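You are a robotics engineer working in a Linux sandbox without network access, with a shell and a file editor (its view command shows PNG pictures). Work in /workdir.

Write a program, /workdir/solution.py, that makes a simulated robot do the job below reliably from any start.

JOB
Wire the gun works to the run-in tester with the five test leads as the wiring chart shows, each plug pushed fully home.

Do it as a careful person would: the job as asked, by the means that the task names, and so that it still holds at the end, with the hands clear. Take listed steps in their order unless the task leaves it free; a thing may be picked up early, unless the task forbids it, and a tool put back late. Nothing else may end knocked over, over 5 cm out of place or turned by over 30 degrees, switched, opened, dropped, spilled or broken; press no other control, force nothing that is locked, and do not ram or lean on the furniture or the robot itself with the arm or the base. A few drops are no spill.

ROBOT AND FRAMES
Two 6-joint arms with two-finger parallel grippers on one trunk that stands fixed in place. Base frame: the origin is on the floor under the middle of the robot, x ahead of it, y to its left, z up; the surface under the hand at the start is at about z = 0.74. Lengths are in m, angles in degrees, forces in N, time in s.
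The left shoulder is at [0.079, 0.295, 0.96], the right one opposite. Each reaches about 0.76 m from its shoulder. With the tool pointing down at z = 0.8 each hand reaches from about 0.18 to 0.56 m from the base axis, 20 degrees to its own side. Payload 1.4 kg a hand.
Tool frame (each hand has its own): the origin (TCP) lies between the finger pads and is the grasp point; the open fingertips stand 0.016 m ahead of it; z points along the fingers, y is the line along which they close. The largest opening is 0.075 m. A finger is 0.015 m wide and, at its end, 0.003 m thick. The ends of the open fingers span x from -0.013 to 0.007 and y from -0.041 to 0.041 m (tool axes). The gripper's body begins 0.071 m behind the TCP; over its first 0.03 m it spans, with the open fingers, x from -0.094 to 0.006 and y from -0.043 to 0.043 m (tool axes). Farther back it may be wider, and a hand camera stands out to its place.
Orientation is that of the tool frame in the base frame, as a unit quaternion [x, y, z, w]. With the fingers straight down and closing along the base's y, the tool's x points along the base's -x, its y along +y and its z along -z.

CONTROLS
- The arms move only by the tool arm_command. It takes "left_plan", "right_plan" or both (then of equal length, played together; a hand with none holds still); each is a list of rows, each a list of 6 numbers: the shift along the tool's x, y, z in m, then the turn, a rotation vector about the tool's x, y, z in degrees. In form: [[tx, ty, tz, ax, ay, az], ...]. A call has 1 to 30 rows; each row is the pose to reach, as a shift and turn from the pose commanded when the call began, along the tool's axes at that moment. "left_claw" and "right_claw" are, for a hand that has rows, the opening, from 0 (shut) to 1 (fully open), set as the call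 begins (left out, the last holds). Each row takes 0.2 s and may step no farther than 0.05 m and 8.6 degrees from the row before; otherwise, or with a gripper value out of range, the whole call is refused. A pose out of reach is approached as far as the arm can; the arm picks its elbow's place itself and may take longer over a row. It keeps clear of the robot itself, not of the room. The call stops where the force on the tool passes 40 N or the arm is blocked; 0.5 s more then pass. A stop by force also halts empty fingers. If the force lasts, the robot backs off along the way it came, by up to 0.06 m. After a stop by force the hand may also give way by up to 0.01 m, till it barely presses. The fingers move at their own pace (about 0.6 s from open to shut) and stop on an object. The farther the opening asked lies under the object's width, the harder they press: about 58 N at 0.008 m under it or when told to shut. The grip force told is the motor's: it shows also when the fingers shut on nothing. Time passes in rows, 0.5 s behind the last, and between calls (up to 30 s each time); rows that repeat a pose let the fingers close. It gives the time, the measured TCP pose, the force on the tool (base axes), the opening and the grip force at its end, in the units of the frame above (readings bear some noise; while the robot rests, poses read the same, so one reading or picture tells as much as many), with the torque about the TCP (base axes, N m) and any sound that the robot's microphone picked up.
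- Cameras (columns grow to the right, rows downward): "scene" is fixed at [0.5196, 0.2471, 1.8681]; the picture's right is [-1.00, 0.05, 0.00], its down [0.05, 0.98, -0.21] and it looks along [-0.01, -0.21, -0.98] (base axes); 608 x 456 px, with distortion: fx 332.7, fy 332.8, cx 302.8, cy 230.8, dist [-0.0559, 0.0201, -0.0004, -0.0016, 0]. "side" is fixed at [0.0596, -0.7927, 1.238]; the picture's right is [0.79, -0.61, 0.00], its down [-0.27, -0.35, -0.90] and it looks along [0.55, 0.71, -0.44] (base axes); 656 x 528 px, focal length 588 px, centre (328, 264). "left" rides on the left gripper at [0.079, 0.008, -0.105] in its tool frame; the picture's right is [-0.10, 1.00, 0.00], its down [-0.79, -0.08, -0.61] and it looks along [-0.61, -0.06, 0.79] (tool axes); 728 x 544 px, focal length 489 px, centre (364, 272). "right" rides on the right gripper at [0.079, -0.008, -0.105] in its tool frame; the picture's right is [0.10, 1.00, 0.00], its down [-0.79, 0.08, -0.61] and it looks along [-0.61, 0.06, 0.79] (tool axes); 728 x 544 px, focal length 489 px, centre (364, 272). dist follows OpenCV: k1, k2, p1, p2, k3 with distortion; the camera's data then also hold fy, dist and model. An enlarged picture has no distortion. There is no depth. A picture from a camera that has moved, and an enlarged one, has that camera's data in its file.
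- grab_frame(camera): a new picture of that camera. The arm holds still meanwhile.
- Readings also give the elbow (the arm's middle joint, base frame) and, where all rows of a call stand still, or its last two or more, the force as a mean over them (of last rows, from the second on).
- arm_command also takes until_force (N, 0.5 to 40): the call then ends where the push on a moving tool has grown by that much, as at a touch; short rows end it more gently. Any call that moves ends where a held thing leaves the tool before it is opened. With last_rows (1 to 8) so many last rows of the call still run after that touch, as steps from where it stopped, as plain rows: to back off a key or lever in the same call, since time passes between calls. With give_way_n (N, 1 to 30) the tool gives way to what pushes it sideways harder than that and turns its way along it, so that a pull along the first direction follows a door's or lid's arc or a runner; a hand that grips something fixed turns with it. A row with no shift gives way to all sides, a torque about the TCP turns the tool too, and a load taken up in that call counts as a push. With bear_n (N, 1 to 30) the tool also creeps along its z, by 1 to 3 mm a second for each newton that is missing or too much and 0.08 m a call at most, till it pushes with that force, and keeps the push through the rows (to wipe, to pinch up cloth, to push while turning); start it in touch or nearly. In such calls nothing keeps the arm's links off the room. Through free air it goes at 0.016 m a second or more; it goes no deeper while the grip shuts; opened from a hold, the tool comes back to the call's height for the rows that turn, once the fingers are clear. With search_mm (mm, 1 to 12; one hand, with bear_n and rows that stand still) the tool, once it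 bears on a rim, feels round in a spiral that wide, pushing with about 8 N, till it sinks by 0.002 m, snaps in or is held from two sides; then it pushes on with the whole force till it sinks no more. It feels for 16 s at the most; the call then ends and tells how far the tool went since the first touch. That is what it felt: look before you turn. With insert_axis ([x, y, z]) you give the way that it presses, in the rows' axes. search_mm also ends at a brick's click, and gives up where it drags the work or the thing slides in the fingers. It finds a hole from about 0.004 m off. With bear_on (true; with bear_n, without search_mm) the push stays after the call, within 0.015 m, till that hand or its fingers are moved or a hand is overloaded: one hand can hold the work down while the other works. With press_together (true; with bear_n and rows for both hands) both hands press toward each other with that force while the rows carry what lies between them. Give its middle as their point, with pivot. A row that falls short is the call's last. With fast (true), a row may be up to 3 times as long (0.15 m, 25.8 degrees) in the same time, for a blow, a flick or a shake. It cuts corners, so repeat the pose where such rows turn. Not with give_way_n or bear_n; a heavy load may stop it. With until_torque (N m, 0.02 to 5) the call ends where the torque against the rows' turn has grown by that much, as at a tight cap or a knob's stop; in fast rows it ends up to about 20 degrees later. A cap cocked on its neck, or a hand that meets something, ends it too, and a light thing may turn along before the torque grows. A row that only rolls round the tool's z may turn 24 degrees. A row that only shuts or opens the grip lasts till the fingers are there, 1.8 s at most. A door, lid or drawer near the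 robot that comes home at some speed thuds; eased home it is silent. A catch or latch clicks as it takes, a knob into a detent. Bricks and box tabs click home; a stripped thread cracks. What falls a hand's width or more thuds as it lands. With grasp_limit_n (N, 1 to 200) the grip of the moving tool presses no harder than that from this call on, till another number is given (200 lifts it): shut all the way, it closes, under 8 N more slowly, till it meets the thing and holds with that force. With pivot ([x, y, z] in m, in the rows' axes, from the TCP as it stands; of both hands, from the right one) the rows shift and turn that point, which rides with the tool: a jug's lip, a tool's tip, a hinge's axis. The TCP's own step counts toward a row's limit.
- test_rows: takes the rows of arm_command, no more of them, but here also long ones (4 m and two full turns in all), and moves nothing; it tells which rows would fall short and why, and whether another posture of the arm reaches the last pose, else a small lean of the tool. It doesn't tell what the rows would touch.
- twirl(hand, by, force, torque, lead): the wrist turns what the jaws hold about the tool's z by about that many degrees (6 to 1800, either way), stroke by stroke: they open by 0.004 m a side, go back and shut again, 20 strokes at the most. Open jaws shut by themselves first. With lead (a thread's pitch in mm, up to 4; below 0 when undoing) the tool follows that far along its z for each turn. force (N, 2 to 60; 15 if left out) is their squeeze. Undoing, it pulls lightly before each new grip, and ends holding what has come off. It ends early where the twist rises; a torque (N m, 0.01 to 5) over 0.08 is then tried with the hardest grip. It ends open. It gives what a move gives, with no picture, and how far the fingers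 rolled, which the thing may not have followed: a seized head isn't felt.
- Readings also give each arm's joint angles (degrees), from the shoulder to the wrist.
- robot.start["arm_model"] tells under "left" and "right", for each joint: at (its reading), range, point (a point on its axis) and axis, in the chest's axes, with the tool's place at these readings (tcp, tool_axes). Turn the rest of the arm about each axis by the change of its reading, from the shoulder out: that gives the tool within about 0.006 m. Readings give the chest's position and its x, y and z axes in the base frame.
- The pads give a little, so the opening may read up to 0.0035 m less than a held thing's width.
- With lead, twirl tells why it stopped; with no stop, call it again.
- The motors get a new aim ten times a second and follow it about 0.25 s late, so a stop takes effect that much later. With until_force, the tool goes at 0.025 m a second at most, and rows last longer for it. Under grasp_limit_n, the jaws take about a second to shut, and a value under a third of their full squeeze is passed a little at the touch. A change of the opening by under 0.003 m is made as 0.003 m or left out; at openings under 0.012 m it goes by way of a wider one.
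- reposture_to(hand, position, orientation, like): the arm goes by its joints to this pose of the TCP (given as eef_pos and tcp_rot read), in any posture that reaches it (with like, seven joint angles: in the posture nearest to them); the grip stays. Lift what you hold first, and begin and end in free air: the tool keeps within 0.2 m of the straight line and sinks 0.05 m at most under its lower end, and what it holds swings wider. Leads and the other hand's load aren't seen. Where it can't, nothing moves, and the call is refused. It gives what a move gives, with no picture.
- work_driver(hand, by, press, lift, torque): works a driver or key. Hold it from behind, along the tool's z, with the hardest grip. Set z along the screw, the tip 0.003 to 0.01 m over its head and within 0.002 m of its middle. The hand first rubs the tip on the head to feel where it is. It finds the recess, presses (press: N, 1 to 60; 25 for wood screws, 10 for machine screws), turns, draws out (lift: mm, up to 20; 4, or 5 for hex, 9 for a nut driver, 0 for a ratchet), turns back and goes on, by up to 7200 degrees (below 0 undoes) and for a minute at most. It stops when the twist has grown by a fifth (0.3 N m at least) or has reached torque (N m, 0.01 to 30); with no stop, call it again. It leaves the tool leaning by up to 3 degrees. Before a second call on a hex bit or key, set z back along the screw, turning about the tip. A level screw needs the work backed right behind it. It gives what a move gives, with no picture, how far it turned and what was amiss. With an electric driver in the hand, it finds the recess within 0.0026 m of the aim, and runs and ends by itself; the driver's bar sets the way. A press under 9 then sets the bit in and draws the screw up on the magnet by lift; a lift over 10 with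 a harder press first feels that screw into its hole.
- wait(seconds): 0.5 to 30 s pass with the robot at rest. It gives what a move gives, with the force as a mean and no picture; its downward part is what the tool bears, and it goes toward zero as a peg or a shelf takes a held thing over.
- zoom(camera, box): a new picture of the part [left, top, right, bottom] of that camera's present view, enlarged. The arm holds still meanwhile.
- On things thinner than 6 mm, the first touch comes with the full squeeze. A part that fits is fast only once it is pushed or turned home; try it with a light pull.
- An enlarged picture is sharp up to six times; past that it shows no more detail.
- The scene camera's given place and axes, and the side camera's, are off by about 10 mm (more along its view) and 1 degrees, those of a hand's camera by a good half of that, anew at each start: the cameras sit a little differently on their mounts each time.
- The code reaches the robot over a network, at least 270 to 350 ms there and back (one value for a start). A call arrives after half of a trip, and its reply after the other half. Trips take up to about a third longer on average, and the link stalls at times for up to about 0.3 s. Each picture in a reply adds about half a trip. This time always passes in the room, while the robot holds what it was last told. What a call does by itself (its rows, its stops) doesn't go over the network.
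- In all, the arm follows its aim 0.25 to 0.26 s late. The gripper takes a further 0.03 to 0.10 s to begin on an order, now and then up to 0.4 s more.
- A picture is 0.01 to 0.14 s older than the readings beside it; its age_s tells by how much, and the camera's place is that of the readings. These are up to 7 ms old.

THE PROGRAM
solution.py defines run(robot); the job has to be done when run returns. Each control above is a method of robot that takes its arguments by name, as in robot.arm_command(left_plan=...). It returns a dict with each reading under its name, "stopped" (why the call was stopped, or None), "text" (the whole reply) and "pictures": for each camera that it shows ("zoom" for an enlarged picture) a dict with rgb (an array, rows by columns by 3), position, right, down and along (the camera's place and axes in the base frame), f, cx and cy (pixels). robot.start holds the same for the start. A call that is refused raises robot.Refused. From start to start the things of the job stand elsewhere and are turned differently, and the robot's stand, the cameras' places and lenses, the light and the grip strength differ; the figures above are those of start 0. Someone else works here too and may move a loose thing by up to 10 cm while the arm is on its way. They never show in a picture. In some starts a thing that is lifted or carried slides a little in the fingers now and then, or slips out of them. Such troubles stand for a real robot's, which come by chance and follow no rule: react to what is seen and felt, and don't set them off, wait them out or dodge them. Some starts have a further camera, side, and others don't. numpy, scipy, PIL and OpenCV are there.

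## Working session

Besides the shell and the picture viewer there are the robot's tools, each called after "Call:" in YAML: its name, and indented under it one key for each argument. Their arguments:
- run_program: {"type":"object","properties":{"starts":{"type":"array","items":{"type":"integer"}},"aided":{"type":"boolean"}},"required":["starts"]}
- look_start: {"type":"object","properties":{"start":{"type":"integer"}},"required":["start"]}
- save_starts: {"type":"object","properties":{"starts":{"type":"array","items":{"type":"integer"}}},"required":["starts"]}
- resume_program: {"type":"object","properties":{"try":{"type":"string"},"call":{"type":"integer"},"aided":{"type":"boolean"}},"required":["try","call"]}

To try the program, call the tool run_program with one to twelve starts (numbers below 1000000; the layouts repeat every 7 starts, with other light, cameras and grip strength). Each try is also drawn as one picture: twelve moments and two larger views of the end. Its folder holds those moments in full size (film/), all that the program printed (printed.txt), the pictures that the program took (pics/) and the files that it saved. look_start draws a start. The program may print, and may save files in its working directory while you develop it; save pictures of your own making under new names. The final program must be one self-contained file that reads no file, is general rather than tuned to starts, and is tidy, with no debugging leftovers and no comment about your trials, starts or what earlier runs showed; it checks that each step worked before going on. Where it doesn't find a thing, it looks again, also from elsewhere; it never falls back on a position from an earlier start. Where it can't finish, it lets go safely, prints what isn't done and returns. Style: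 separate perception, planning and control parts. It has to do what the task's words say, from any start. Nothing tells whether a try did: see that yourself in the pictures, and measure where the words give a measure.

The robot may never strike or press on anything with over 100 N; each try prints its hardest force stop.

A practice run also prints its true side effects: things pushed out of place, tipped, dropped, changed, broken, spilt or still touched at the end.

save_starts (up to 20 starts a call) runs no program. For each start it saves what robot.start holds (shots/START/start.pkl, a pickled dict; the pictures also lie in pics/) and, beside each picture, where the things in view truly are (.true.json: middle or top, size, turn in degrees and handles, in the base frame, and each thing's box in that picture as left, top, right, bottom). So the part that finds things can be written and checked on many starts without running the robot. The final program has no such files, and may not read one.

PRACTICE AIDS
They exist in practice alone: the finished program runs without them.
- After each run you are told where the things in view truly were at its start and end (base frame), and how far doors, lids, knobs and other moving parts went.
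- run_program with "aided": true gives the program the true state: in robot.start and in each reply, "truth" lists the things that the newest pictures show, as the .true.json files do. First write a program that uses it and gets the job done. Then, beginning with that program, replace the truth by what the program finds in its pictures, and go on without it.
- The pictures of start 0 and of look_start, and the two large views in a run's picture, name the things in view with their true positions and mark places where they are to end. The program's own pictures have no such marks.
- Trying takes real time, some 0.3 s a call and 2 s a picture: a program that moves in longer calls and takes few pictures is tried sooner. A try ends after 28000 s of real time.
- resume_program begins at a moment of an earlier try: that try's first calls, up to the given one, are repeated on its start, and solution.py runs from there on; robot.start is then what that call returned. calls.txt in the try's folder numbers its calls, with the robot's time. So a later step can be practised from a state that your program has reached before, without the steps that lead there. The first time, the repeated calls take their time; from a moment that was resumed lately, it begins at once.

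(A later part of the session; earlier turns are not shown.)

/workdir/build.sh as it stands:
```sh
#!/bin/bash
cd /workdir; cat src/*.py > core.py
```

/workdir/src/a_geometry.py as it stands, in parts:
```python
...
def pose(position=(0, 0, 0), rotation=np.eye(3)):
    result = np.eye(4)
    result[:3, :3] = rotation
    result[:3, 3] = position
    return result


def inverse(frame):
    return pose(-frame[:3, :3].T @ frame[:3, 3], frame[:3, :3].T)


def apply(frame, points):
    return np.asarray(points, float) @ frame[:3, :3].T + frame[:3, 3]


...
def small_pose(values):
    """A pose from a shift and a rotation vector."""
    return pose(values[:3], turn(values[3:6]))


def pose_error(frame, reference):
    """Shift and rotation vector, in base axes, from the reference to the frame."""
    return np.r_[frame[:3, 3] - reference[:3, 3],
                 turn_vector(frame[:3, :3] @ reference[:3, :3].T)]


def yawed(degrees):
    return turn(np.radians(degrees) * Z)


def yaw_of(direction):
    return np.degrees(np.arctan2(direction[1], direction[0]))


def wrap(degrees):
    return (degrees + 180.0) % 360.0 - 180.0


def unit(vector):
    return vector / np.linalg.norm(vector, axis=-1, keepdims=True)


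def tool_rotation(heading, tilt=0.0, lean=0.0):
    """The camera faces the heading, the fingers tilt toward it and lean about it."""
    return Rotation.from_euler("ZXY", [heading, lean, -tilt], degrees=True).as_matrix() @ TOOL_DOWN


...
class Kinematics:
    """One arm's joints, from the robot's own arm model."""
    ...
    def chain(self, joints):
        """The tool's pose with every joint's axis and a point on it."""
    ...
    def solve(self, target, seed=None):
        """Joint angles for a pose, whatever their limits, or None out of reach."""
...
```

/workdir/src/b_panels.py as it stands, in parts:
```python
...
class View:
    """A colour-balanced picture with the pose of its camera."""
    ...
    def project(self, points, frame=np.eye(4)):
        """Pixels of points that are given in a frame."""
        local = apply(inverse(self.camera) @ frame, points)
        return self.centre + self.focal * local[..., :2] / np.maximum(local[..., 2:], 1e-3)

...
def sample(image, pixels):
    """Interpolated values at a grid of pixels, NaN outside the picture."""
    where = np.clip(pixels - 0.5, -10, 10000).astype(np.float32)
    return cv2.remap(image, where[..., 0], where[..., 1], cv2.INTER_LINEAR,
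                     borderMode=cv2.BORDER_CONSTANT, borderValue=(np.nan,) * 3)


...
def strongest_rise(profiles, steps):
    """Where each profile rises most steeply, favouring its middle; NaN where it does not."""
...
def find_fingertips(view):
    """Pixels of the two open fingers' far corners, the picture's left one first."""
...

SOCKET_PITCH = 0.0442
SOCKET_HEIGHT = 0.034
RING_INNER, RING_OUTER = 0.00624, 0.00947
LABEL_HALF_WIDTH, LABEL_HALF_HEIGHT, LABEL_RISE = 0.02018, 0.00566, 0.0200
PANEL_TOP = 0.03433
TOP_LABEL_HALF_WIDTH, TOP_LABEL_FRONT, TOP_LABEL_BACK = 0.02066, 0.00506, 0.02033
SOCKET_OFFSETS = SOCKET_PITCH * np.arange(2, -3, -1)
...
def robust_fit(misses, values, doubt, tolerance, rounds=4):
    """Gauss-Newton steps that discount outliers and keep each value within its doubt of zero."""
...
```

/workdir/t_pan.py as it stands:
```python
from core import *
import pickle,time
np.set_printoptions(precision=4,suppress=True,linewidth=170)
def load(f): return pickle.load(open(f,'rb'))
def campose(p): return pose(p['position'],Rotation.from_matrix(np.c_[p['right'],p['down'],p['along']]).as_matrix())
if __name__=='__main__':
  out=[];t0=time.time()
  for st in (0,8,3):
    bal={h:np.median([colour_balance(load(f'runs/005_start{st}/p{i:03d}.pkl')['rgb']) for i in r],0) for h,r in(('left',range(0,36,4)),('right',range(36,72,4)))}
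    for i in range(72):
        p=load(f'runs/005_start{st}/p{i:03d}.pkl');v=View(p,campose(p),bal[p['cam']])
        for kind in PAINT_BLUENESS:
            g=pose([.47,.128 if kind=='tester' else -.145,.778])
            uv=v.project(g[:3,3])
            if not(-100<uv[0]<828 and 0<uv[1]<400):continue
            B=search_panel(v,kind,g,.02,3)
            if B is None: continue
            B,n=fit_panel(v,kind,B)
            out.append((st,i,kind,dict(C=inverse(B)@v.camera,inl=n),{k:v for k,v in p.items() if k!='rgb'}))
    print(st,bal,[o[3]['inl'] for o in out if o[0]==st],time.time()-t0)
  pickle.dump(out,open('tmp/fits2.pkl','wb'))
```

```bash
cd /workdir; export OMP_NUM_THREADS=1; python3 - <<'E'
s=open('src/b_panels.py').read()
s=s.replace("SOCKET_PITCH = 0.0442\nSOCKET_HEIGHT = 0.034","SOCKET_PITCH = 0.044\nSOCKET_HEIGHT = 0.032")
s=s.replace("0.00624, 0.00947","0.00621, 0.00943").replace("0.02018, 0.00566, 0.0200","0.02009, 0.00563, 0.0199").replace("0.03433","0.03418").replace("0.02066, 0.00506, 0.02033","0.02057, 0.00504, 0.02024")
open('src/b_panels.py','w').write(s)
E
cat > src/c_plugs.py <<'E'

# =============================================================================
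# Perception: leads and plugs
# A plug's frame: origin in the middle of the body's front face, x along the pin.
# =============================================================================

LEAD_COLOURS = {            # hue, hue tolerance, least saturation
    "brown": (20.0, 8.0, 0.28),
    "blue": (-136.0, 9.0, 0.40),
    "green": (132.0, 16.0, 0.26),
    "red": (1.5, 8.0, 0.38),
    "yellow": (44.0, 11.0, 0.38),
}
PLUG_RADIUS = 0.007
PIN_LENGTH = 0.016
BODY_LENGTH = 0.032
PLUG_MIDDLE = -0.014 * X


def tube(sections, squareness):
    """Vertices of a body along x, from (x, half width) sections."""
    angles = (np.arange(24) + 0.5) * np.pi / 12
    ring = np.c_[0 * angles, np.cos(angles), np.sin(angles)]
    ring /= ((np.abs(ring) ** squareness).sum(1) ** (1 / squareness))[:, None]
    return np.concatenate([x * X + half_width * ring for x, half_width in sections])


PLUG_BODY = tube([(0.0, 0.0064), (-0.001, 0.007), (-0.027, 0.007), (-BODY_LENGTH, 0.0045)], 3.5)
PLUG_TAIL = tube([(-BODY_LENGTH, 0.0027), (-0.046, 0.0017)], 2.0)


def lead_masks(view):
    """For each lead, where the picture has its colour."""
    hsv = cv2.cvtColor(cv2.GaussianBlur(view.rgb, (0, 0), 0.8) / 255, cv2.COLOR_RGB2HSV)
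    hue, saturation, value = hsv.transpose(2, 0, 1)
    return {colour: (np.abs(wrap(hue - centre)) < tolerance) & (saturation > least) & (value > 0.11)
            for colour, (centre, tolerance, least) in LEAD_COLOURS.items()}


def paint_hull(image, pixels, value=1):
    corners = np.rint((np.clip(pixels, -3000, 3000) - 0.5) * 16).astype(np.int32)
    cv2.fillConvexPoly(image, cv2.convexHull(corners), value, shift=4)


def plug_outline(view, plug, count=90):
    """Points of the body on its outline in the picture, with the outward normals there."""
    pixels = view.project(PLUG_BODY, plug)
    corners = cv2.convexHull(pixels.astype(np.float32), returnPoints=False).ravel()
    following = np.roll(corners, -1)
    sides = pixels[following] - pixels[corners]
    ends = np.cumsum(np.linalg.norm(sides, axis=1))
    places = (np.arange(count) + 0.5) * ends[-1] / count
    side = np.searchsorted(ends, places)
    left = ((ends[side] - places) / np.linalg.norm(sides[side], axis=1))[:, None]
    points = PLUG_BODY[corners[side]] * left + PLUG_BODY[following[side]] * (1 - left)
    return points, unit(sides[side][:, ::-1] * [1, -1])


def plug_match(view, evidence, plug):
    """How well a plug there explains the evidence: 1 lead's colour, 0 hidden, -1 anything else."""
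    body, tail = view.project(PLUG_BODY, plug), view.project(PLUG_TAIL, plug)
    margin = 0.0035 * view.focal / np.linalg.norm(plug[:3, 3] - view.camera[:3, 3])
    both = np.r_[body, tail]
    low = np.maximum(np.floor(both.min(0) - margin), 0).astype(int)
    high = np.maximum(np.ceil(both.max(0) + margin), 0).astype(int)
    patch = evidence[low[1]:high[1], low[0]:high[0]]
    if not patch.size:
        return 0.0
    inside = np.zeros(patch.shape, np.uint8)
    paint_hull(inside, body - low)
    paint_hull(inside, tail - low)
    around = (cv2.distanceTransform(1 - inside, cv2.DIST_L2, 3) < margin) & (inside == 0)
    area = sum(cv2.contourArea(cv2.convexHull(np.float32(part))) for part in (body, tail))
    return (patch[inside > 0].sum() - 0.8 * (patch[around] > 0).sum()) / area


def plug_edges(view, colour, plug, reach, hidden):
    """Outline points paired with the colour edges found within a reach of them."""
    points, normals = plug_outline(view, plug)
    scale = view.focal / np.linalg.norm(plug[:3, 3] - view.camera[:3, 3])
    steps = np.linspace(-reach, reach, 25) * scale
    pixels = view.project(points, plug)
    tint = cv2.cvtColor(np.float32([[[LEAD_COLOURS[colour][0] % 360, 1, 1]]]), cv2.COLOR_HSV2RGB)[0, 0]
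    strength = cv2.GaussianBlur(view.rgb @ unit(tint - tint.mean()), (0, 0), 0.7)
    rise = strongest_rise(-sample(strength, pixels[:, None] + steps[:, None] * normals[:, None]), steps)
    found = pixels + np.nan_to_num(rise)[:, None] * normals
    sides = found[:, None] + np.array([[-0.0011], [0.0011]]) * scale * normals[:, None]
    inside, outside = sample(np.float32(lead_masks(view)[colour]), sides).T
    good = np.isfinite(rise) & (inside > 0.5) & (outside < 0.5)
    good &= sample(np.float32(hidden), sides).max(1) < 0.5
    return points[good], found[good], normals[good], 0.00025 * scale


def fit_plug(views, colour, guess, doubt, reaches=(0.003, 0.0018, 0.0012)):
    """The pose that lays the plug's outline on (view, hidden) pairs, and the share that agrees."""
    change = np.zeros(6)
    for reach in reaches:
        plug = guess @ small_pose(change)
        edges = [plug_edges(view, colour, plug, reach, hidden) for view, hidden in views]

        def misses(values):
            moved = guess @ small_pose(values)
            return np.concatenate([((view.project(points, moved) - found) * normals).sum(1) / error
                                   for (view, _), (points, found, normals, error) in zip(views, edges)])

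        if sum(len(points) for points, *_ in edges) < 8:
            return guess, 0.0
        change = robust_fit(misses, change, np.array(doubt), 1.5)
    return guess @ small_pose(change), (np.abs(misses(change)) < 2.0).sum() / (90.0 * len(views))


def find_plugs(view, colour, hidden, bench_z):
    """The plugs of one lead that lie on the bench in this view, as (match, pose), best first."""
    masks = lead_masks(view)
    hidden = hidden | np.any([mask for other, mask in masks.items() if other != colour], axis=0)
    evidence = np.where(hidden, 0, np.where(masks[colour], 1, -1)).astype(np.float32)
    x, y = np.meshgrid(np.arange(0.15, 0.8, 0.002), np.arange(-0.7, 0.7, 0.002))
    grid = np.stack([x, y, 0 * x + bench_z + PLUG_RADIUS], -1)
    top_view = np.nan_to_num(sample(np.maximum(evidence, 0), view.project(grid)))
    top_view *= np.linalg.norm(grid - view.camera[:3, 3], axis=-1) < 0.55
    blobs = cv2.GaussianBlur(top_view, (0, 0), 2.5) - cv2.GaussianBlur(top_view, (0, 0), 9)
    peaks = np.argwhere((blobs == ndimage.maximum_filter(blobs, 11)) & (blobs > 0.28))
    plugs = []
    for row, column in sorted(peaks, key=lambda peak: -blobs[tuple(peak)])[:5]:
        def lying(yaw, slide):
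            return pose(grid[row, column], yawed(yaw)) @ pose(slide * X - PLUG_MIDDLE)

        def match(plug):
            return plug_match(view, evidence, plug)

        axis = max(range(0, 360, 12), key=lambda yaw: match(lying(yaw, 0.0)))
        fits = []
        for yaw in (axis, axis + 180):
            rough = max((lying(yaw, slide) for slide in np.arange(-0.009, 0.01, 0.003)), key=match)
            plug, _ = fit_plug([(view, hidden)], colour, rough, (0.005, 0.005, 0.0001, 0.002, 0.002, 0.2))
            fits.append((match(plug), plug))
        plugs.append(max(fits, key=lambda fit: fit[0]))
    distinct = []
    for score, plug in sorted(plugs, key=lambda fit: -fit[0]):
        middle = apply(plug, PLUG_MIDDLE)
        if score > 0.3 and all(np.linalg.norm(middle - apply(p, PLUG_MIDDLE)) > 0.013 for _, p in distinct):
            distinct.append((score, plug))
    return distinct

E
cat > src/d_calib.py <<'E'

# =============================================================================
# Perception: where the hands and their cameras truly are
# =============================================================================

HANDS = ("left", "right")
FULL_OPENING = 0.075
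FINGERTIP = np.array([0.0065, 0.0015, 0.014])       # its far corner, with the fingers shut


def reported_camera(picture):
    axes = np.c_[picture["right"], picture["down"], picture["along"]]
    return pose(picture["position"], Rotation.from_matrix(axes).as_matrix())


class HandModel:
    """The difference between an arm's readings and the truth: joint offsets, sag, camera mount."""

    SAG = np.radians([0.0, 0.035, 0.09, 0.5, 0.4, 0.2])         # per N m of weight
    PLAY = np.radians([0.1, 0.0, 0.0, 0.15, 0.12, 0.05])
    DOUBT = np.r_[np.radians([0.4, 0.4, 0.4, 1.2, 1.2, 1.2]),
                  np.radians([0.001, 0.02, 0.04, 0.25, 0.25, 0.2]),
                  0.006, 0.006, 0.008, np.radians([0.6, 0.6, 0.6])]

    def __init__(self, kinematics, nominal_mount):
        self.kinematics = kinematics
        self.nominal_mount = nominal_mount
        self.values = np.zeros(len(self.DOUBT))

    @property
    def mount(self):
        return self.nominal_mount @ small_pose(self.values[12:])

    def correction(self, joints, swing=0.0):
        """Takes a read pose to the true one; swing is the way the first joint last went."""
        tool, axes, points = self.kinematics.chain(joints)
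        weights = [((points[1] + points[2]) / 2, 13, 2), ((points[2] + points[3]) / 2, 10, 3),
                   (points[3], 4, 3), (points[4], 4, 4), (apply(tool, [-0.035, 0, -0.11]), 8, 6)]
        torque = np.zeros(6)
        for centre, newtons, carriers in weights:
            lever = (centre - points)[:carriers]
            torque[:carriers] += newtons * (axes[:carriers, 1] * lever[:, 0] - axes[:carriers, 0] * lever[:, 1])
        slack = np.r_[-swing, np.tanh(torque[1:] / 0.1)]
        change = self.values[:6] + (self.SAG + self.values[6:12]) * torque + self.PLAY * slack
        return self.kinematics.chain(joints + np.degrees(change))[0] @ inverse(tool)

    def camera(self, shot):
        """The true pose of the camera for a shot."""
        read = reported_camera(shot.picture)
        return self.correction(shot.joints, shot.swing) @ read @ small_pose(self.values[12:])


class Shot:
    """A hand camera's picture with the arm's state at that time."""

    def __init__(self, hand, picture, joints, swing, gap):
        self.hand, self.picture, self.joints, self.swing, self.gap = hand, picture, joints, swing, gap


def calibrate(models, panels, sightings, fingertips):
    """Adjusts both hand models and both panels' poses to all that the cameras saw of them."""
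    kinds, size = list(panels), len(HandModel.DOUBT)
    doubt = np.r_[np.tile(HandModel.DOUBT, 2), np.tile([0.05, 0.05, 0.05, 0.2], len(kinds))]
    upright = {kind: pose(panel[:3, 3], yawed(yaw_of(panel[:, 0]))) for kind, panel in panels.items()}

    def adopt(values):
        for i, hand in enumerate(HANDS):
            models[hand].values = values[i * size:(i + 1) * size]
        for kind, (x, y, z, yaw) in zip(kinds, values[2 * size:].reshape(-1, 4)):
            panels[kind] = upright[kind] @ small_pose([x, y, z, 0, 0, yaw])

    def misses(values):
        adopt(values)
        result = [pose_error(models[shot.hand].camera(shot) @ seen, panels[kind])
                  / np.repeat([0.0005, np.radians(0.17)], 3) for shot, kind, seen in sightings]
        for shot, pixels in fingertips:
            corners = (FINGERTIP + shot.gap / 2 * Y) * [[1, -1, 1], [1, 1, 1]]
            view = View(dict(shot.picture, rgb=np.zeros(3)), models[shot.hand].mount, 1.0)
            result.append((view.project(corners) - pixels).ravel() / 1.0)
        return np.concatenate(result)

    values = np.r_[models["left"].values, models["right"].values, np.zeros(4 * len(kinds))]
    for tolerance in (30.0, 5.0, 2.0):
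        values = robust_fit(misses, values, doubt, tolerance, rounds=2)
    return np.median(np.abs(misses(values)))

E
./build.sh; python3 t_pan.py >/dev/null; cat > t_cal.py <<'E'
from t_pan import *
def tool(s,h): return pose(s[h+'_eef_pos'],Rotation.from_quat(s[h+'_tcp_rot']).as_matrix())
def shot_of(p,K,prev=None):
    h=p['cam'];q=np.array(p['state'][h+'_joint angles'])[K.used]
    sw=0 if prev is None else np.tanh((q[0]-prev['state'][h+'_joint angles'][0])/.3)
    return Shot(h,p,q,sw,p['state'][h+'_finger_gap'])
if __name__=='__main__':
  F=load('tmp/fits2.pkl')
  for st in (0,8,3):
    am=load(f'shots/{st}/start.pkl')['arm_model']
    K={h:Kinematics(am[h],pose([0,0,.96])) for h in HANDS}
    P=[load(f'runs/005_start{st}/p{i:03d}.pkl') for i in range(72)]
    for sub in (3,1):
        models={h:HandModel(K[h],inverse(tool(P[i]['state'],h))@campose(P[i])) for h,i in zip(HANDS,(0,36))}
        S=[(shot_of(P[f[1]],K[f[4]['cam']],P[f[1]-1]),f[2],inverse(f[3]['C'])) for f in F if f[0]==st and f[3]['inl']>240][::sub]
        tips=[]
        for h,ps in zip(HANDS,(P[:36],P[36:])):
            p=dict(ps[0],rgb=np.percentile([p['rgb'] for p in ps],85,axis=0));tips.append((shot_of(p,K[h]),find_fingertips(View(p,np.eye(4),1))))
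        panels={'tester':pose([.47,.128,.778]),'gun works':pose([.47,-.145,.778])};t0=time.time()
        r=calibrate(models,panels,S,tips)
        print(st,len(S),round(r,2),round(time.time()-t0,1),[(B[:3,3],yaw_of(B[:,0]).round(2)) for B in panels.values()])
        T=pose([.45,.45,.76],tool_rotation(-80,30));q=K['left'].solve(T);print('    ',pose_error(models['left'].correction(q)@T,T)*[1e3,1e3,1e3,57,57,57])
    pickle.dump((models,panels),open(f'tmp/cal{st}.pkl','wb'))
E
python3 t_cal.py
```

```text
0 20 0.41 2.0 [(array([0.4692, 0.1289, 0.7719]), np.float64(0.18)), (array([ 0.471 , -0.1515,  0.772 ]), np.float64(0.19))]
     [-10.6129  -1.0016  -5.6342  -0.0675   1.9519  -1.0122]
0 60 0.39 5.9 [(array([0.4698, 0.1284, 0.7721]), np.float64(0.08)), (array([ 0.4714, -0.1518,  0.7726]), np.float64(0.19))]
     [-9.7651 -0.5388 -4.8906 -0.0233  1.8701 -0.9956]
8 24 0.36 2.4 [(array([0.4753, 0.1319, 0.7724]), np.float64(0.96)), (array([ 0.4789, -0.1486,  0.7717]), np.float64(1.06))]
     [-5.4076  2.7742 -3.7788  0.2429  0.4652 -1.7852]
8 70 0.36 7.1 [(array([0.4756, 0.1316, 0.7721]), np.float64(0.82)), (array([ 0.4795, -0.1491,  0.7715]), np.float64(0.86))]
     [-4.9209  2.8459 -4.1022  0.2644  0.3281 -2.0074]
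3 21 0.43 2.2 [(array([0.4704, 0.1227, 0.7732]), np.float64(-0.46)), (array([ 0.4693, -0.158 ,  0.7726]), np.float64(-0.5))]
     [-4.5692 -4.6977 -3.0825 -0.5914  0.6335 -1.1897]
3 61 0.45 6.3 [(array([0.4704, 0.1233, 0.7729]), np.float64(-0.33)), (array([ 0.4694, -0.1575,  0.7724]), np.float64(-0.35))]
     [-5.6512 -4.4988 -3.6729 -0.4702  1.11   -0.995 ]
```

```bash
cd /workdir && ls && cat build.sh && wc -l src/*.py && cat src/a_geometry.py
```

```text
__pycache__
ba0.py
ba1.py
ba2.py
ba3.py
build.sh
core.py
lib.py
pan.py
pics
runs
sheet.py
shots
solution.py
src
start0
t_cal.py
t_pan.py
t_tip.py
tmp
#!/bin/bash
cd /workdir; cat src/*.py > core.py
  126 src/a_geometry.py
  197 src/b_panels.py
  144 src/c_plugs.py
   86 src/d_calib.py
  553 total
"""Wires the gun works to the run-in tester with the five test leads."""

import cv2
import numpy as np
from scipy import ndimage
from scipy.optimize import least_squares
from scipy.spatial.transform import Rotation

# =============================================================================
# Geometry
# =============================================================================

X, Y, Z = np.eye(3)
TOOL_DOWN = np.diag([-1.0, 1.0, -1.0])


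def pose(position=(0, 0, 0), rotation=np.eye(3)):
    result = np.eye(4)
    result[:3, :3] = rotation
    result[:3, 3] = position
    return result


def inverse(frame):
    return pose(-frame[:3, :3].T @ frame[:3, 3], frame[:3, :3].T)


def apply(frame, points):
    return np.asarray(points, float) @ frame[:3, :3].T + frame[:3, 3]


def shifted(frame, offset):
    """The frame moved by an offset given in base axes."""
    return pose(frame[:3, 3] + offset, frame[:3, :3])


def turn(vector):
    return cv2.Rodrigues(np.asarray(vector, float))[0]


def turn_vector(rotation):
    return Rotation.from_matrix(rotation).as_rotvec()


def small_pose(values):
    """A pose from a shift and a rotation vector."""
    return pose(values[:3], turn(values[3:6]))


def pose_error(frame, reference):
    """Shift and rotation vector, in base axes, from the reference to the frame."""
    return np.r_[frame[:3, 3] - reference[:3, 3],
                 turn_vector(frame[:3, :3] @ reference[:3, :3].T)]


def yawed(degrees):
    return turn(np.radians(degrees) * Z)


def yaw_of(direction):
    return np.degrees(np.arctan2(direction[1], direction[0]))


def wrap(degrees):
    return (degrees + 180.0) % 360.0 - 180.0


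def unit(vector):
    return vector / np.linalg.norm(vector, axis=-1, keepdims=True)


def tool_rotation(heading, tilt=0.0, lean=0.0):
    """The camera faces the heading, the fingers tilt toward it and lean about it."""
    return Rotation.from_euler("ZXY", [heading, lean, -tilt], degrees=True).as_matrix() @ TOOL_DOWN


def tool_angles(rotation):
    heading, lean, pitch = Rotation.from_matrix(rotation @ TOOL_DOWN).as_euler("ZXY", degrees=True)
    return np.array([heading, -pitch, lean])


class Kinematics:
    """One arm's joints, from the robot's own arm model."""

    def __init__(self, model, chest):
        self.used = [i for i, axis in enumerate(model["axis"]) if np.linalg.norm(axis) > 0.5]
        self.home = np.array(model["at"])[self.used]
        self.limits = np.array(model["range"])[self.used]
        self.axes = unit(np.array(model["axis"])[self.used]) @ chest[:3, :3].T
        self.points = apply(chest, np.array(model["point"])[self.used])
        tool_axes = Rotation.from_matrix(np.array(model["tool_axes"]).T).as_matrix()
        self.tool = chest @ pose(model["tcp"], tool_axes)

    def chain(self, joints):
        """The tool's pose with every joint's axis and a point on it."""
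        frame, axes, points = np.eye(4), [], []
        for axis, point, angle in zip(self.axes, self.points, np.radians(joints - self.home)):
            axes.append(frame[:3, :3] @ axis)
            points.append(apply(frame, point))
            rotation = turn(axis * angle)
            frame = frame @ pose(point - rotation @ point, rotation)
        return frame @ self.tool, np.array(axes), np.array(points)

    def solve(self, target, seed=None):
        """Joint angles for a pose, whatever their limits, or None out of reach."""
        joints = np.array([0.0, 30, 90, 50, 90, 0] if seed is None else seed)
        weights = np.array([1, 1, 1, 0.2, 0.2, 0.2])
        for _ in range(30):
            tool, axes, points = self.chain(joints)
            error = pose_error(target, tool) * weights
            if np.linalg.norm(error) < 1e-4:
                joints[5] = wrap(joints[5])
                return joints
            jacobian = np.c_[np.cross(axes, tool[:3, 3] - points), axes].T * weights[:, None]
            change = np.linalg.solve(jacobian.T @ jacobian + 1e-5 * np.eye(6), jacobian.T @ error)
            joints = joints + np.degrees(change * min(1.0, 0.5 / np.abs(change).max()))
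            joints[2] = max(joints[2], 20.0)
        return None

    def room(self, joints):
        """Degrees left to the nearest joint limit or to a stretched elbow."""
        if joints is None:
            return -90.0
        to_limits = np.minimum(joints - self.limits[:, 0], self.limits[:, 1] - joints)
        return min(to_limits.min(), joints[2] - 35.0)
```

```bash
cd /workdir && cat src/b_panels.py
```

```text
# =============================================================================
# Perception: pictures
# =============================================================================


class View:
    """A colour-balanced picture with the pose of its camera."""

    def __init__(self, picture, camera, balance):
        self.rgb = picture["rgb"].astype(np.float32) * np.float32(balance)
        self.focal = picture["f"]
        self.centre = np.array([picture["cx"], picture["cy"]])
        self.camera = camera

    def project(self, points, frame=np.eye(4)):
        """Pixels of points that are given in a frame."""
        local = apply(inverse(self.camera) @ frame, points)
        return self.centre + self.focal * local[..., :2] / np.maximum(local[..., 2:], 1e-3)

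    def ray(self, pixels):
        flat = (np.asarray(pixels, float) - self.centre) / self.focal
        return np.concatenate([flat, np.ones_like(flat[..., :1])], -1) @ self.camera[:3, :3].T


def sample(image, pixels):
    """Interpolated values at a grid of pixels, NaN outside the picture."""
    where = np.clip(pixels - 0.5, -10, 10000).astype(np.float32)
    return cv2.remap(image, where[..., 0], where[..., 1], cv2.INTER_LINEAR,
                     borderMode=cv2.BORDER_CONSTANT, borderValue=(np.nan,) * 3)


def colour_balance(rgb):
    """Channel gains that make the bench top grey."""
    pixels = rgb[::4, ::4].reshape(-1, 3).astype(float)
    pixels = pixels[(pixels.min(1) > 60) & (pixels.max(1) < 235)]
    pixels = pixels[np.ptp(pixels, axis=1) < 0.25 * pixels.max(1)]
    return 1.0 / np.median(pixels / pixels.mean(1, keepdims=True), axis=0)


def strongest_rise(profiles, steps):
    """Where each profile rises most steeply, favouring its middle; NaN where it does not."""
    slope = ndimage.gaussian_filter1d(np.nan_to_num(np.gradient(profiles, axis=1)), 1.0, axis=1,
                                      mode="nearest")
    before, here, after = slope[:, :-2], slope[:, 1:-1], slope[:, 2:]
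    peaks = np.where((here > before) & (here >= after), here, 0.0)
    best = np.argmax(peaks * np.exp(-0.5 * (steps[1:-1] / steps[-1]) ** 2), axis=1)
    before, here, after, peak = (a[np.arange(len(best)), best] for a in (before, here, after, peaks))
    fraction = 0.5 * (before - after) / np.minimum(before - 2 * here + after, -1e-9)
    return np.where(peak > 0, steps[best + 1] + fraction * (steps[1] - steps[0]), np.nan)


def find_fingertips(view):
    """Pixels of the two open fingers' far corners, the picture's left one first."""
    grey = cv2.GaussianBlur(view.rgb.max(2), (0, 0), 0.8)
    bench = np.median(grey[: len(grey) // 3])
    dark = cv2.morphologyEx((grey < 0.62 * bench).astype(np.uint8), cv2.MORPH_OPEN, np.ones((3, 3)))
    tips = []
    for columns in (slice(0, int(view.centre[0])), slice(int(view.centre[0]), None)):
        _, parts, stats, _ = cv2.connectedComponentsWithStats(dark[:, columns])
        if len(stats) < 2:
            return None
        rows, cols = np.nonzero(parts == 1 + np.argmax(stats[1:, cv2.CC_STAT_AREA]))
        top = rows < rows.min() + 4
        tips.append([cols[top].mean() + columns.start + 0.5, rows.min() + 0.5])
    return np.array(tips)


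# =============================================================================
# Perception: the two socket panels
# A panel's frame: origin at its middle socket, x into it, y to the left, z up.
# =============================================================================

SOCKET_PITCH = 0.044
SOCKET_HEIGHT = 0.032
RING_INNER, RING_OUTER = 0.00621, 0.00943
LABEL_HALF_WIDTH, LABEL_HALF_HEIGHT, LABEL_RISE = 0.02009, 0.00563, 0.0199
PANEL_TOP = 0.03418
TOP_LABEL_HALF_WIDTH, TOP_LABEL_FRONT, TOP_LABEL_BACK = 0.02057, 0.00504, 0.02024
SOCKET_OFFSETS = SOCKET_PITCH * np.arange(2, -3, -1)
PAINT_BLUENESS = {"tester": 0.42, "gun works": -0.85}


def panel_edges():
    """Points on the printed edges: place, way to the paint, face normal, and ring or label."""
    edges = []
    for y in SOCKET_OFFSETS:
        for angle in np.arange(16) * np.pi / 8:
            way = np.cos(angle) * Y + np.sin(angle) * Z
            edges += [(y * Y + RING_OUTER * way, way, -X, True),
                      (y * Y + RING_INNER * way, -way, -X, True)]
        top_middle = (TOP_LABEL_FRONT + TOP_LABEL_BACK) / 2 * X + PANEL_TOP * Z
        labels = [(LABEL_RISE * Z, LABEL_HALF_WIDTH, LABEL_HALF_HEIGHT, Z, -X),
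                  (top_middle, TOP_LABEL_HALF_WIDTH, (TOP_LABEL_BACK - TOP_LABEL_FRONT) / 2, X, Z)]
        for middle, half_width, half_height, up, normal in labels:
            middle = middle + y * Y
            for side in (-1, 1):
                edges += [(middle + t * half_width * Y + side * half_height * up, side * up, normal, False)
                          for t in np.linspace(-0.87, 0.87, 9)]
                edges += [(middle + side * half_width * Y + t * half_height * up, side * Y, normal, False)
                          for t in (-0.6, 0.0, 0.6)]
    return [np.array(column) for column in zip(*edges)]


PANEL_EDGES = panel_edges()


def paint_map(view, kind):
    """About 1 where the picture has that panel's paint, 0 where it is grey."""
    rgb = cv2.GaussianBlur(view.rgb, (0, 0), 0.7)
    blueness = (rgb[..., 2] - rgb[..., 0]) / (rgb.mean(2) + 15)
    return np.clip(blueness / PAINT_BLUENESS[kind], -0.2, 1.3)


def search_panel(view, kind, guess, span, sockets_needed):
    """A rough pose from the row of rings, looked for within a span to either side of a guess."""
    y, z = np.meshgrid(np.arange(span + 0.12, -span - 0.12, -0.001), np.arange(0.07, -0.07, -0.001))
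    grid = np.stack([0 * y, y, z], -1)
    paint = np.nan_to_num(sample(paint_map(view, kind), view.project(grid, guess)))
    radius = np.hypot(*np.mgrid[-12:13, -12:13]) * 0.001
    printed = ((radius > RING_INNER) & (radius < RING_OUTER)) | (radius < 0.0028)
    painted = ~printed & (radius < 0.0125)
    kernel = (painted / painted.sum() - printed / printed.sum()).astype(np.float32)
    response = cv2.filter2D(paint, -1, kernel)
    response *= cv2.filter2D(np.float32(paint > 0.4), -1, np.float32(painted / painted.sum())) > 0.8
    near = np.clip(ndimage.maximum_filter(response, 5), 0, 0.35)
    best = (0.0, None)
    for pitch in SOCKET_PITCH * 1000 * np.arange(0.76, 1.3, 0.03):
        for slope in np.arange(-0.18, 0.19, 0.03):
            steps = np.rint(np.outer(np.arange(-2, 3), [pitch * slope, pitch])).astype(int)
            total = sum(np.roll(near, -step, (0, 1)) for step in steps) * (np.abs(y) <= span)
            if total.max() > best[0]:
                best = (total.max(), np.unravel_index(total.argmax(), total.shape) + steps)
    model, seen = [], []
    for offset, (row, column) in zip(SOCKET_OFFSETS, best[1] if best[0] else []):
        window = np.s_[max(row - 4, 0):row + 5, max(column - 4, 0):column + 5]
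        if response[window].size and response[window].max() > 0.15:
            model.append(offset * Y)
            seen.append(grid[window].reshape(-1, 3)[response[window].argmax()])
    if len(model) < sockets_needed:
        return None
    pixels = view.project(seen, guess)

    def residuals(change):
        return np.r_[(view.project(model, guess @ small_pose(change)) - pixels).ravel(), change[3:] / 0.04]

    return guess @ small_pose(least_squares(residuals, np.zeros(6), x_scale=0.01).x)


def fit_panel(view, kind, guess, shift_doubt=0.02, turn_doubt=0.1):
    """The pose that lays rings and labels on the picture, and how many edge points agree."""
    points, ways, normals, on_ring = PANEL_EDGES
    paint = paint_map(view, kind)
    smooth = cv2.GaussianBlur(view.rgb, (0, 0), 0.7)
    brightest, grey = smooth.max(2), smooth.mean(2)
    facing = (unit(apply(inverse(guess), view.camera[:3, 3]) - points) * normals).sum(1) > 0.25
    pixel = 0.5 * view.focal / 490
    doubt = np.repeat([shift_doubt, turn_doubt], 3)
    change = np.zeros(6)
    for reach in (0.003, 0.002, 0.0012, 0.001):
        panel = guess @ small_pose(change)
        steps = np.linspace(-reach, reach, 25)
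        lines = view.project(points[:, None] + steps[:, None] * ways[:, None], panel)
        if reach > 0.0015:
            profiles = sample(paint, lines)
        else:
            profiles = np.where(on_ring[:, None], sample(brightest, lines), -sample(grey, lines))
        found = points + np.nan_to_num(rise := strongest_rise(profiles, steps))[:, None] * ways
        sides = view.project(found[:, None] + np.array([[-0.001], [0.0013]]) * ways[:, None], panel)
        (inside, outside), (light_inside, light_outside) = sample(paint, sides).T, sample(grey, sides).T
        good = facing & np.isfinite(rise) & (outside > 0.35) & (outside - inside > 0.15)
        good &= on_ring | (light_inside > 1.15 * light_outside)
        if good.sum() < 15:
            return guess, 0
        pixels = view.project(found[good], panel)
        along = view.project((found + 0.001 * np.cross(normals, ways))[good], panel) - pixels
        across = unit(along[:, ::-1] * [-1, 1])

        def misses(values):
            seen = view.project(points[good], guess @ small_pose(values))
            return ((seen - pixels) * across).sum(1) / pixel

        change = robust_fit(misses, change, doubt, 3.0 if reach > 0.0015 else 1.0)
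    return guess @ small_pose(change), int((np.abs(misses(change)) < 1.5).sum())


def robust_fit(misses, values, doubt, tolerance, rounds=4):
    """Gauss-Newton steps that discount outliers and keep each value within its doubt of zero."""
    for _ in range(rounds):
        now = misses(values)
        slopes = np.array([misses(values + 1e-3 * d * e) - now
                           for d, e in zip(doubt, np.eye(len(values)))]).T / 1e-3
        weights = 1.0 / (1.0 + (now / tolerance) ** 2)
        normal = slopes.T @ (weights[:, None] * slopes) + np.eye(len(values))
        values = values - doubt * np.linalg.solve(normal, slopes.T @ (weights * now) + values / doubt)
    return values
```

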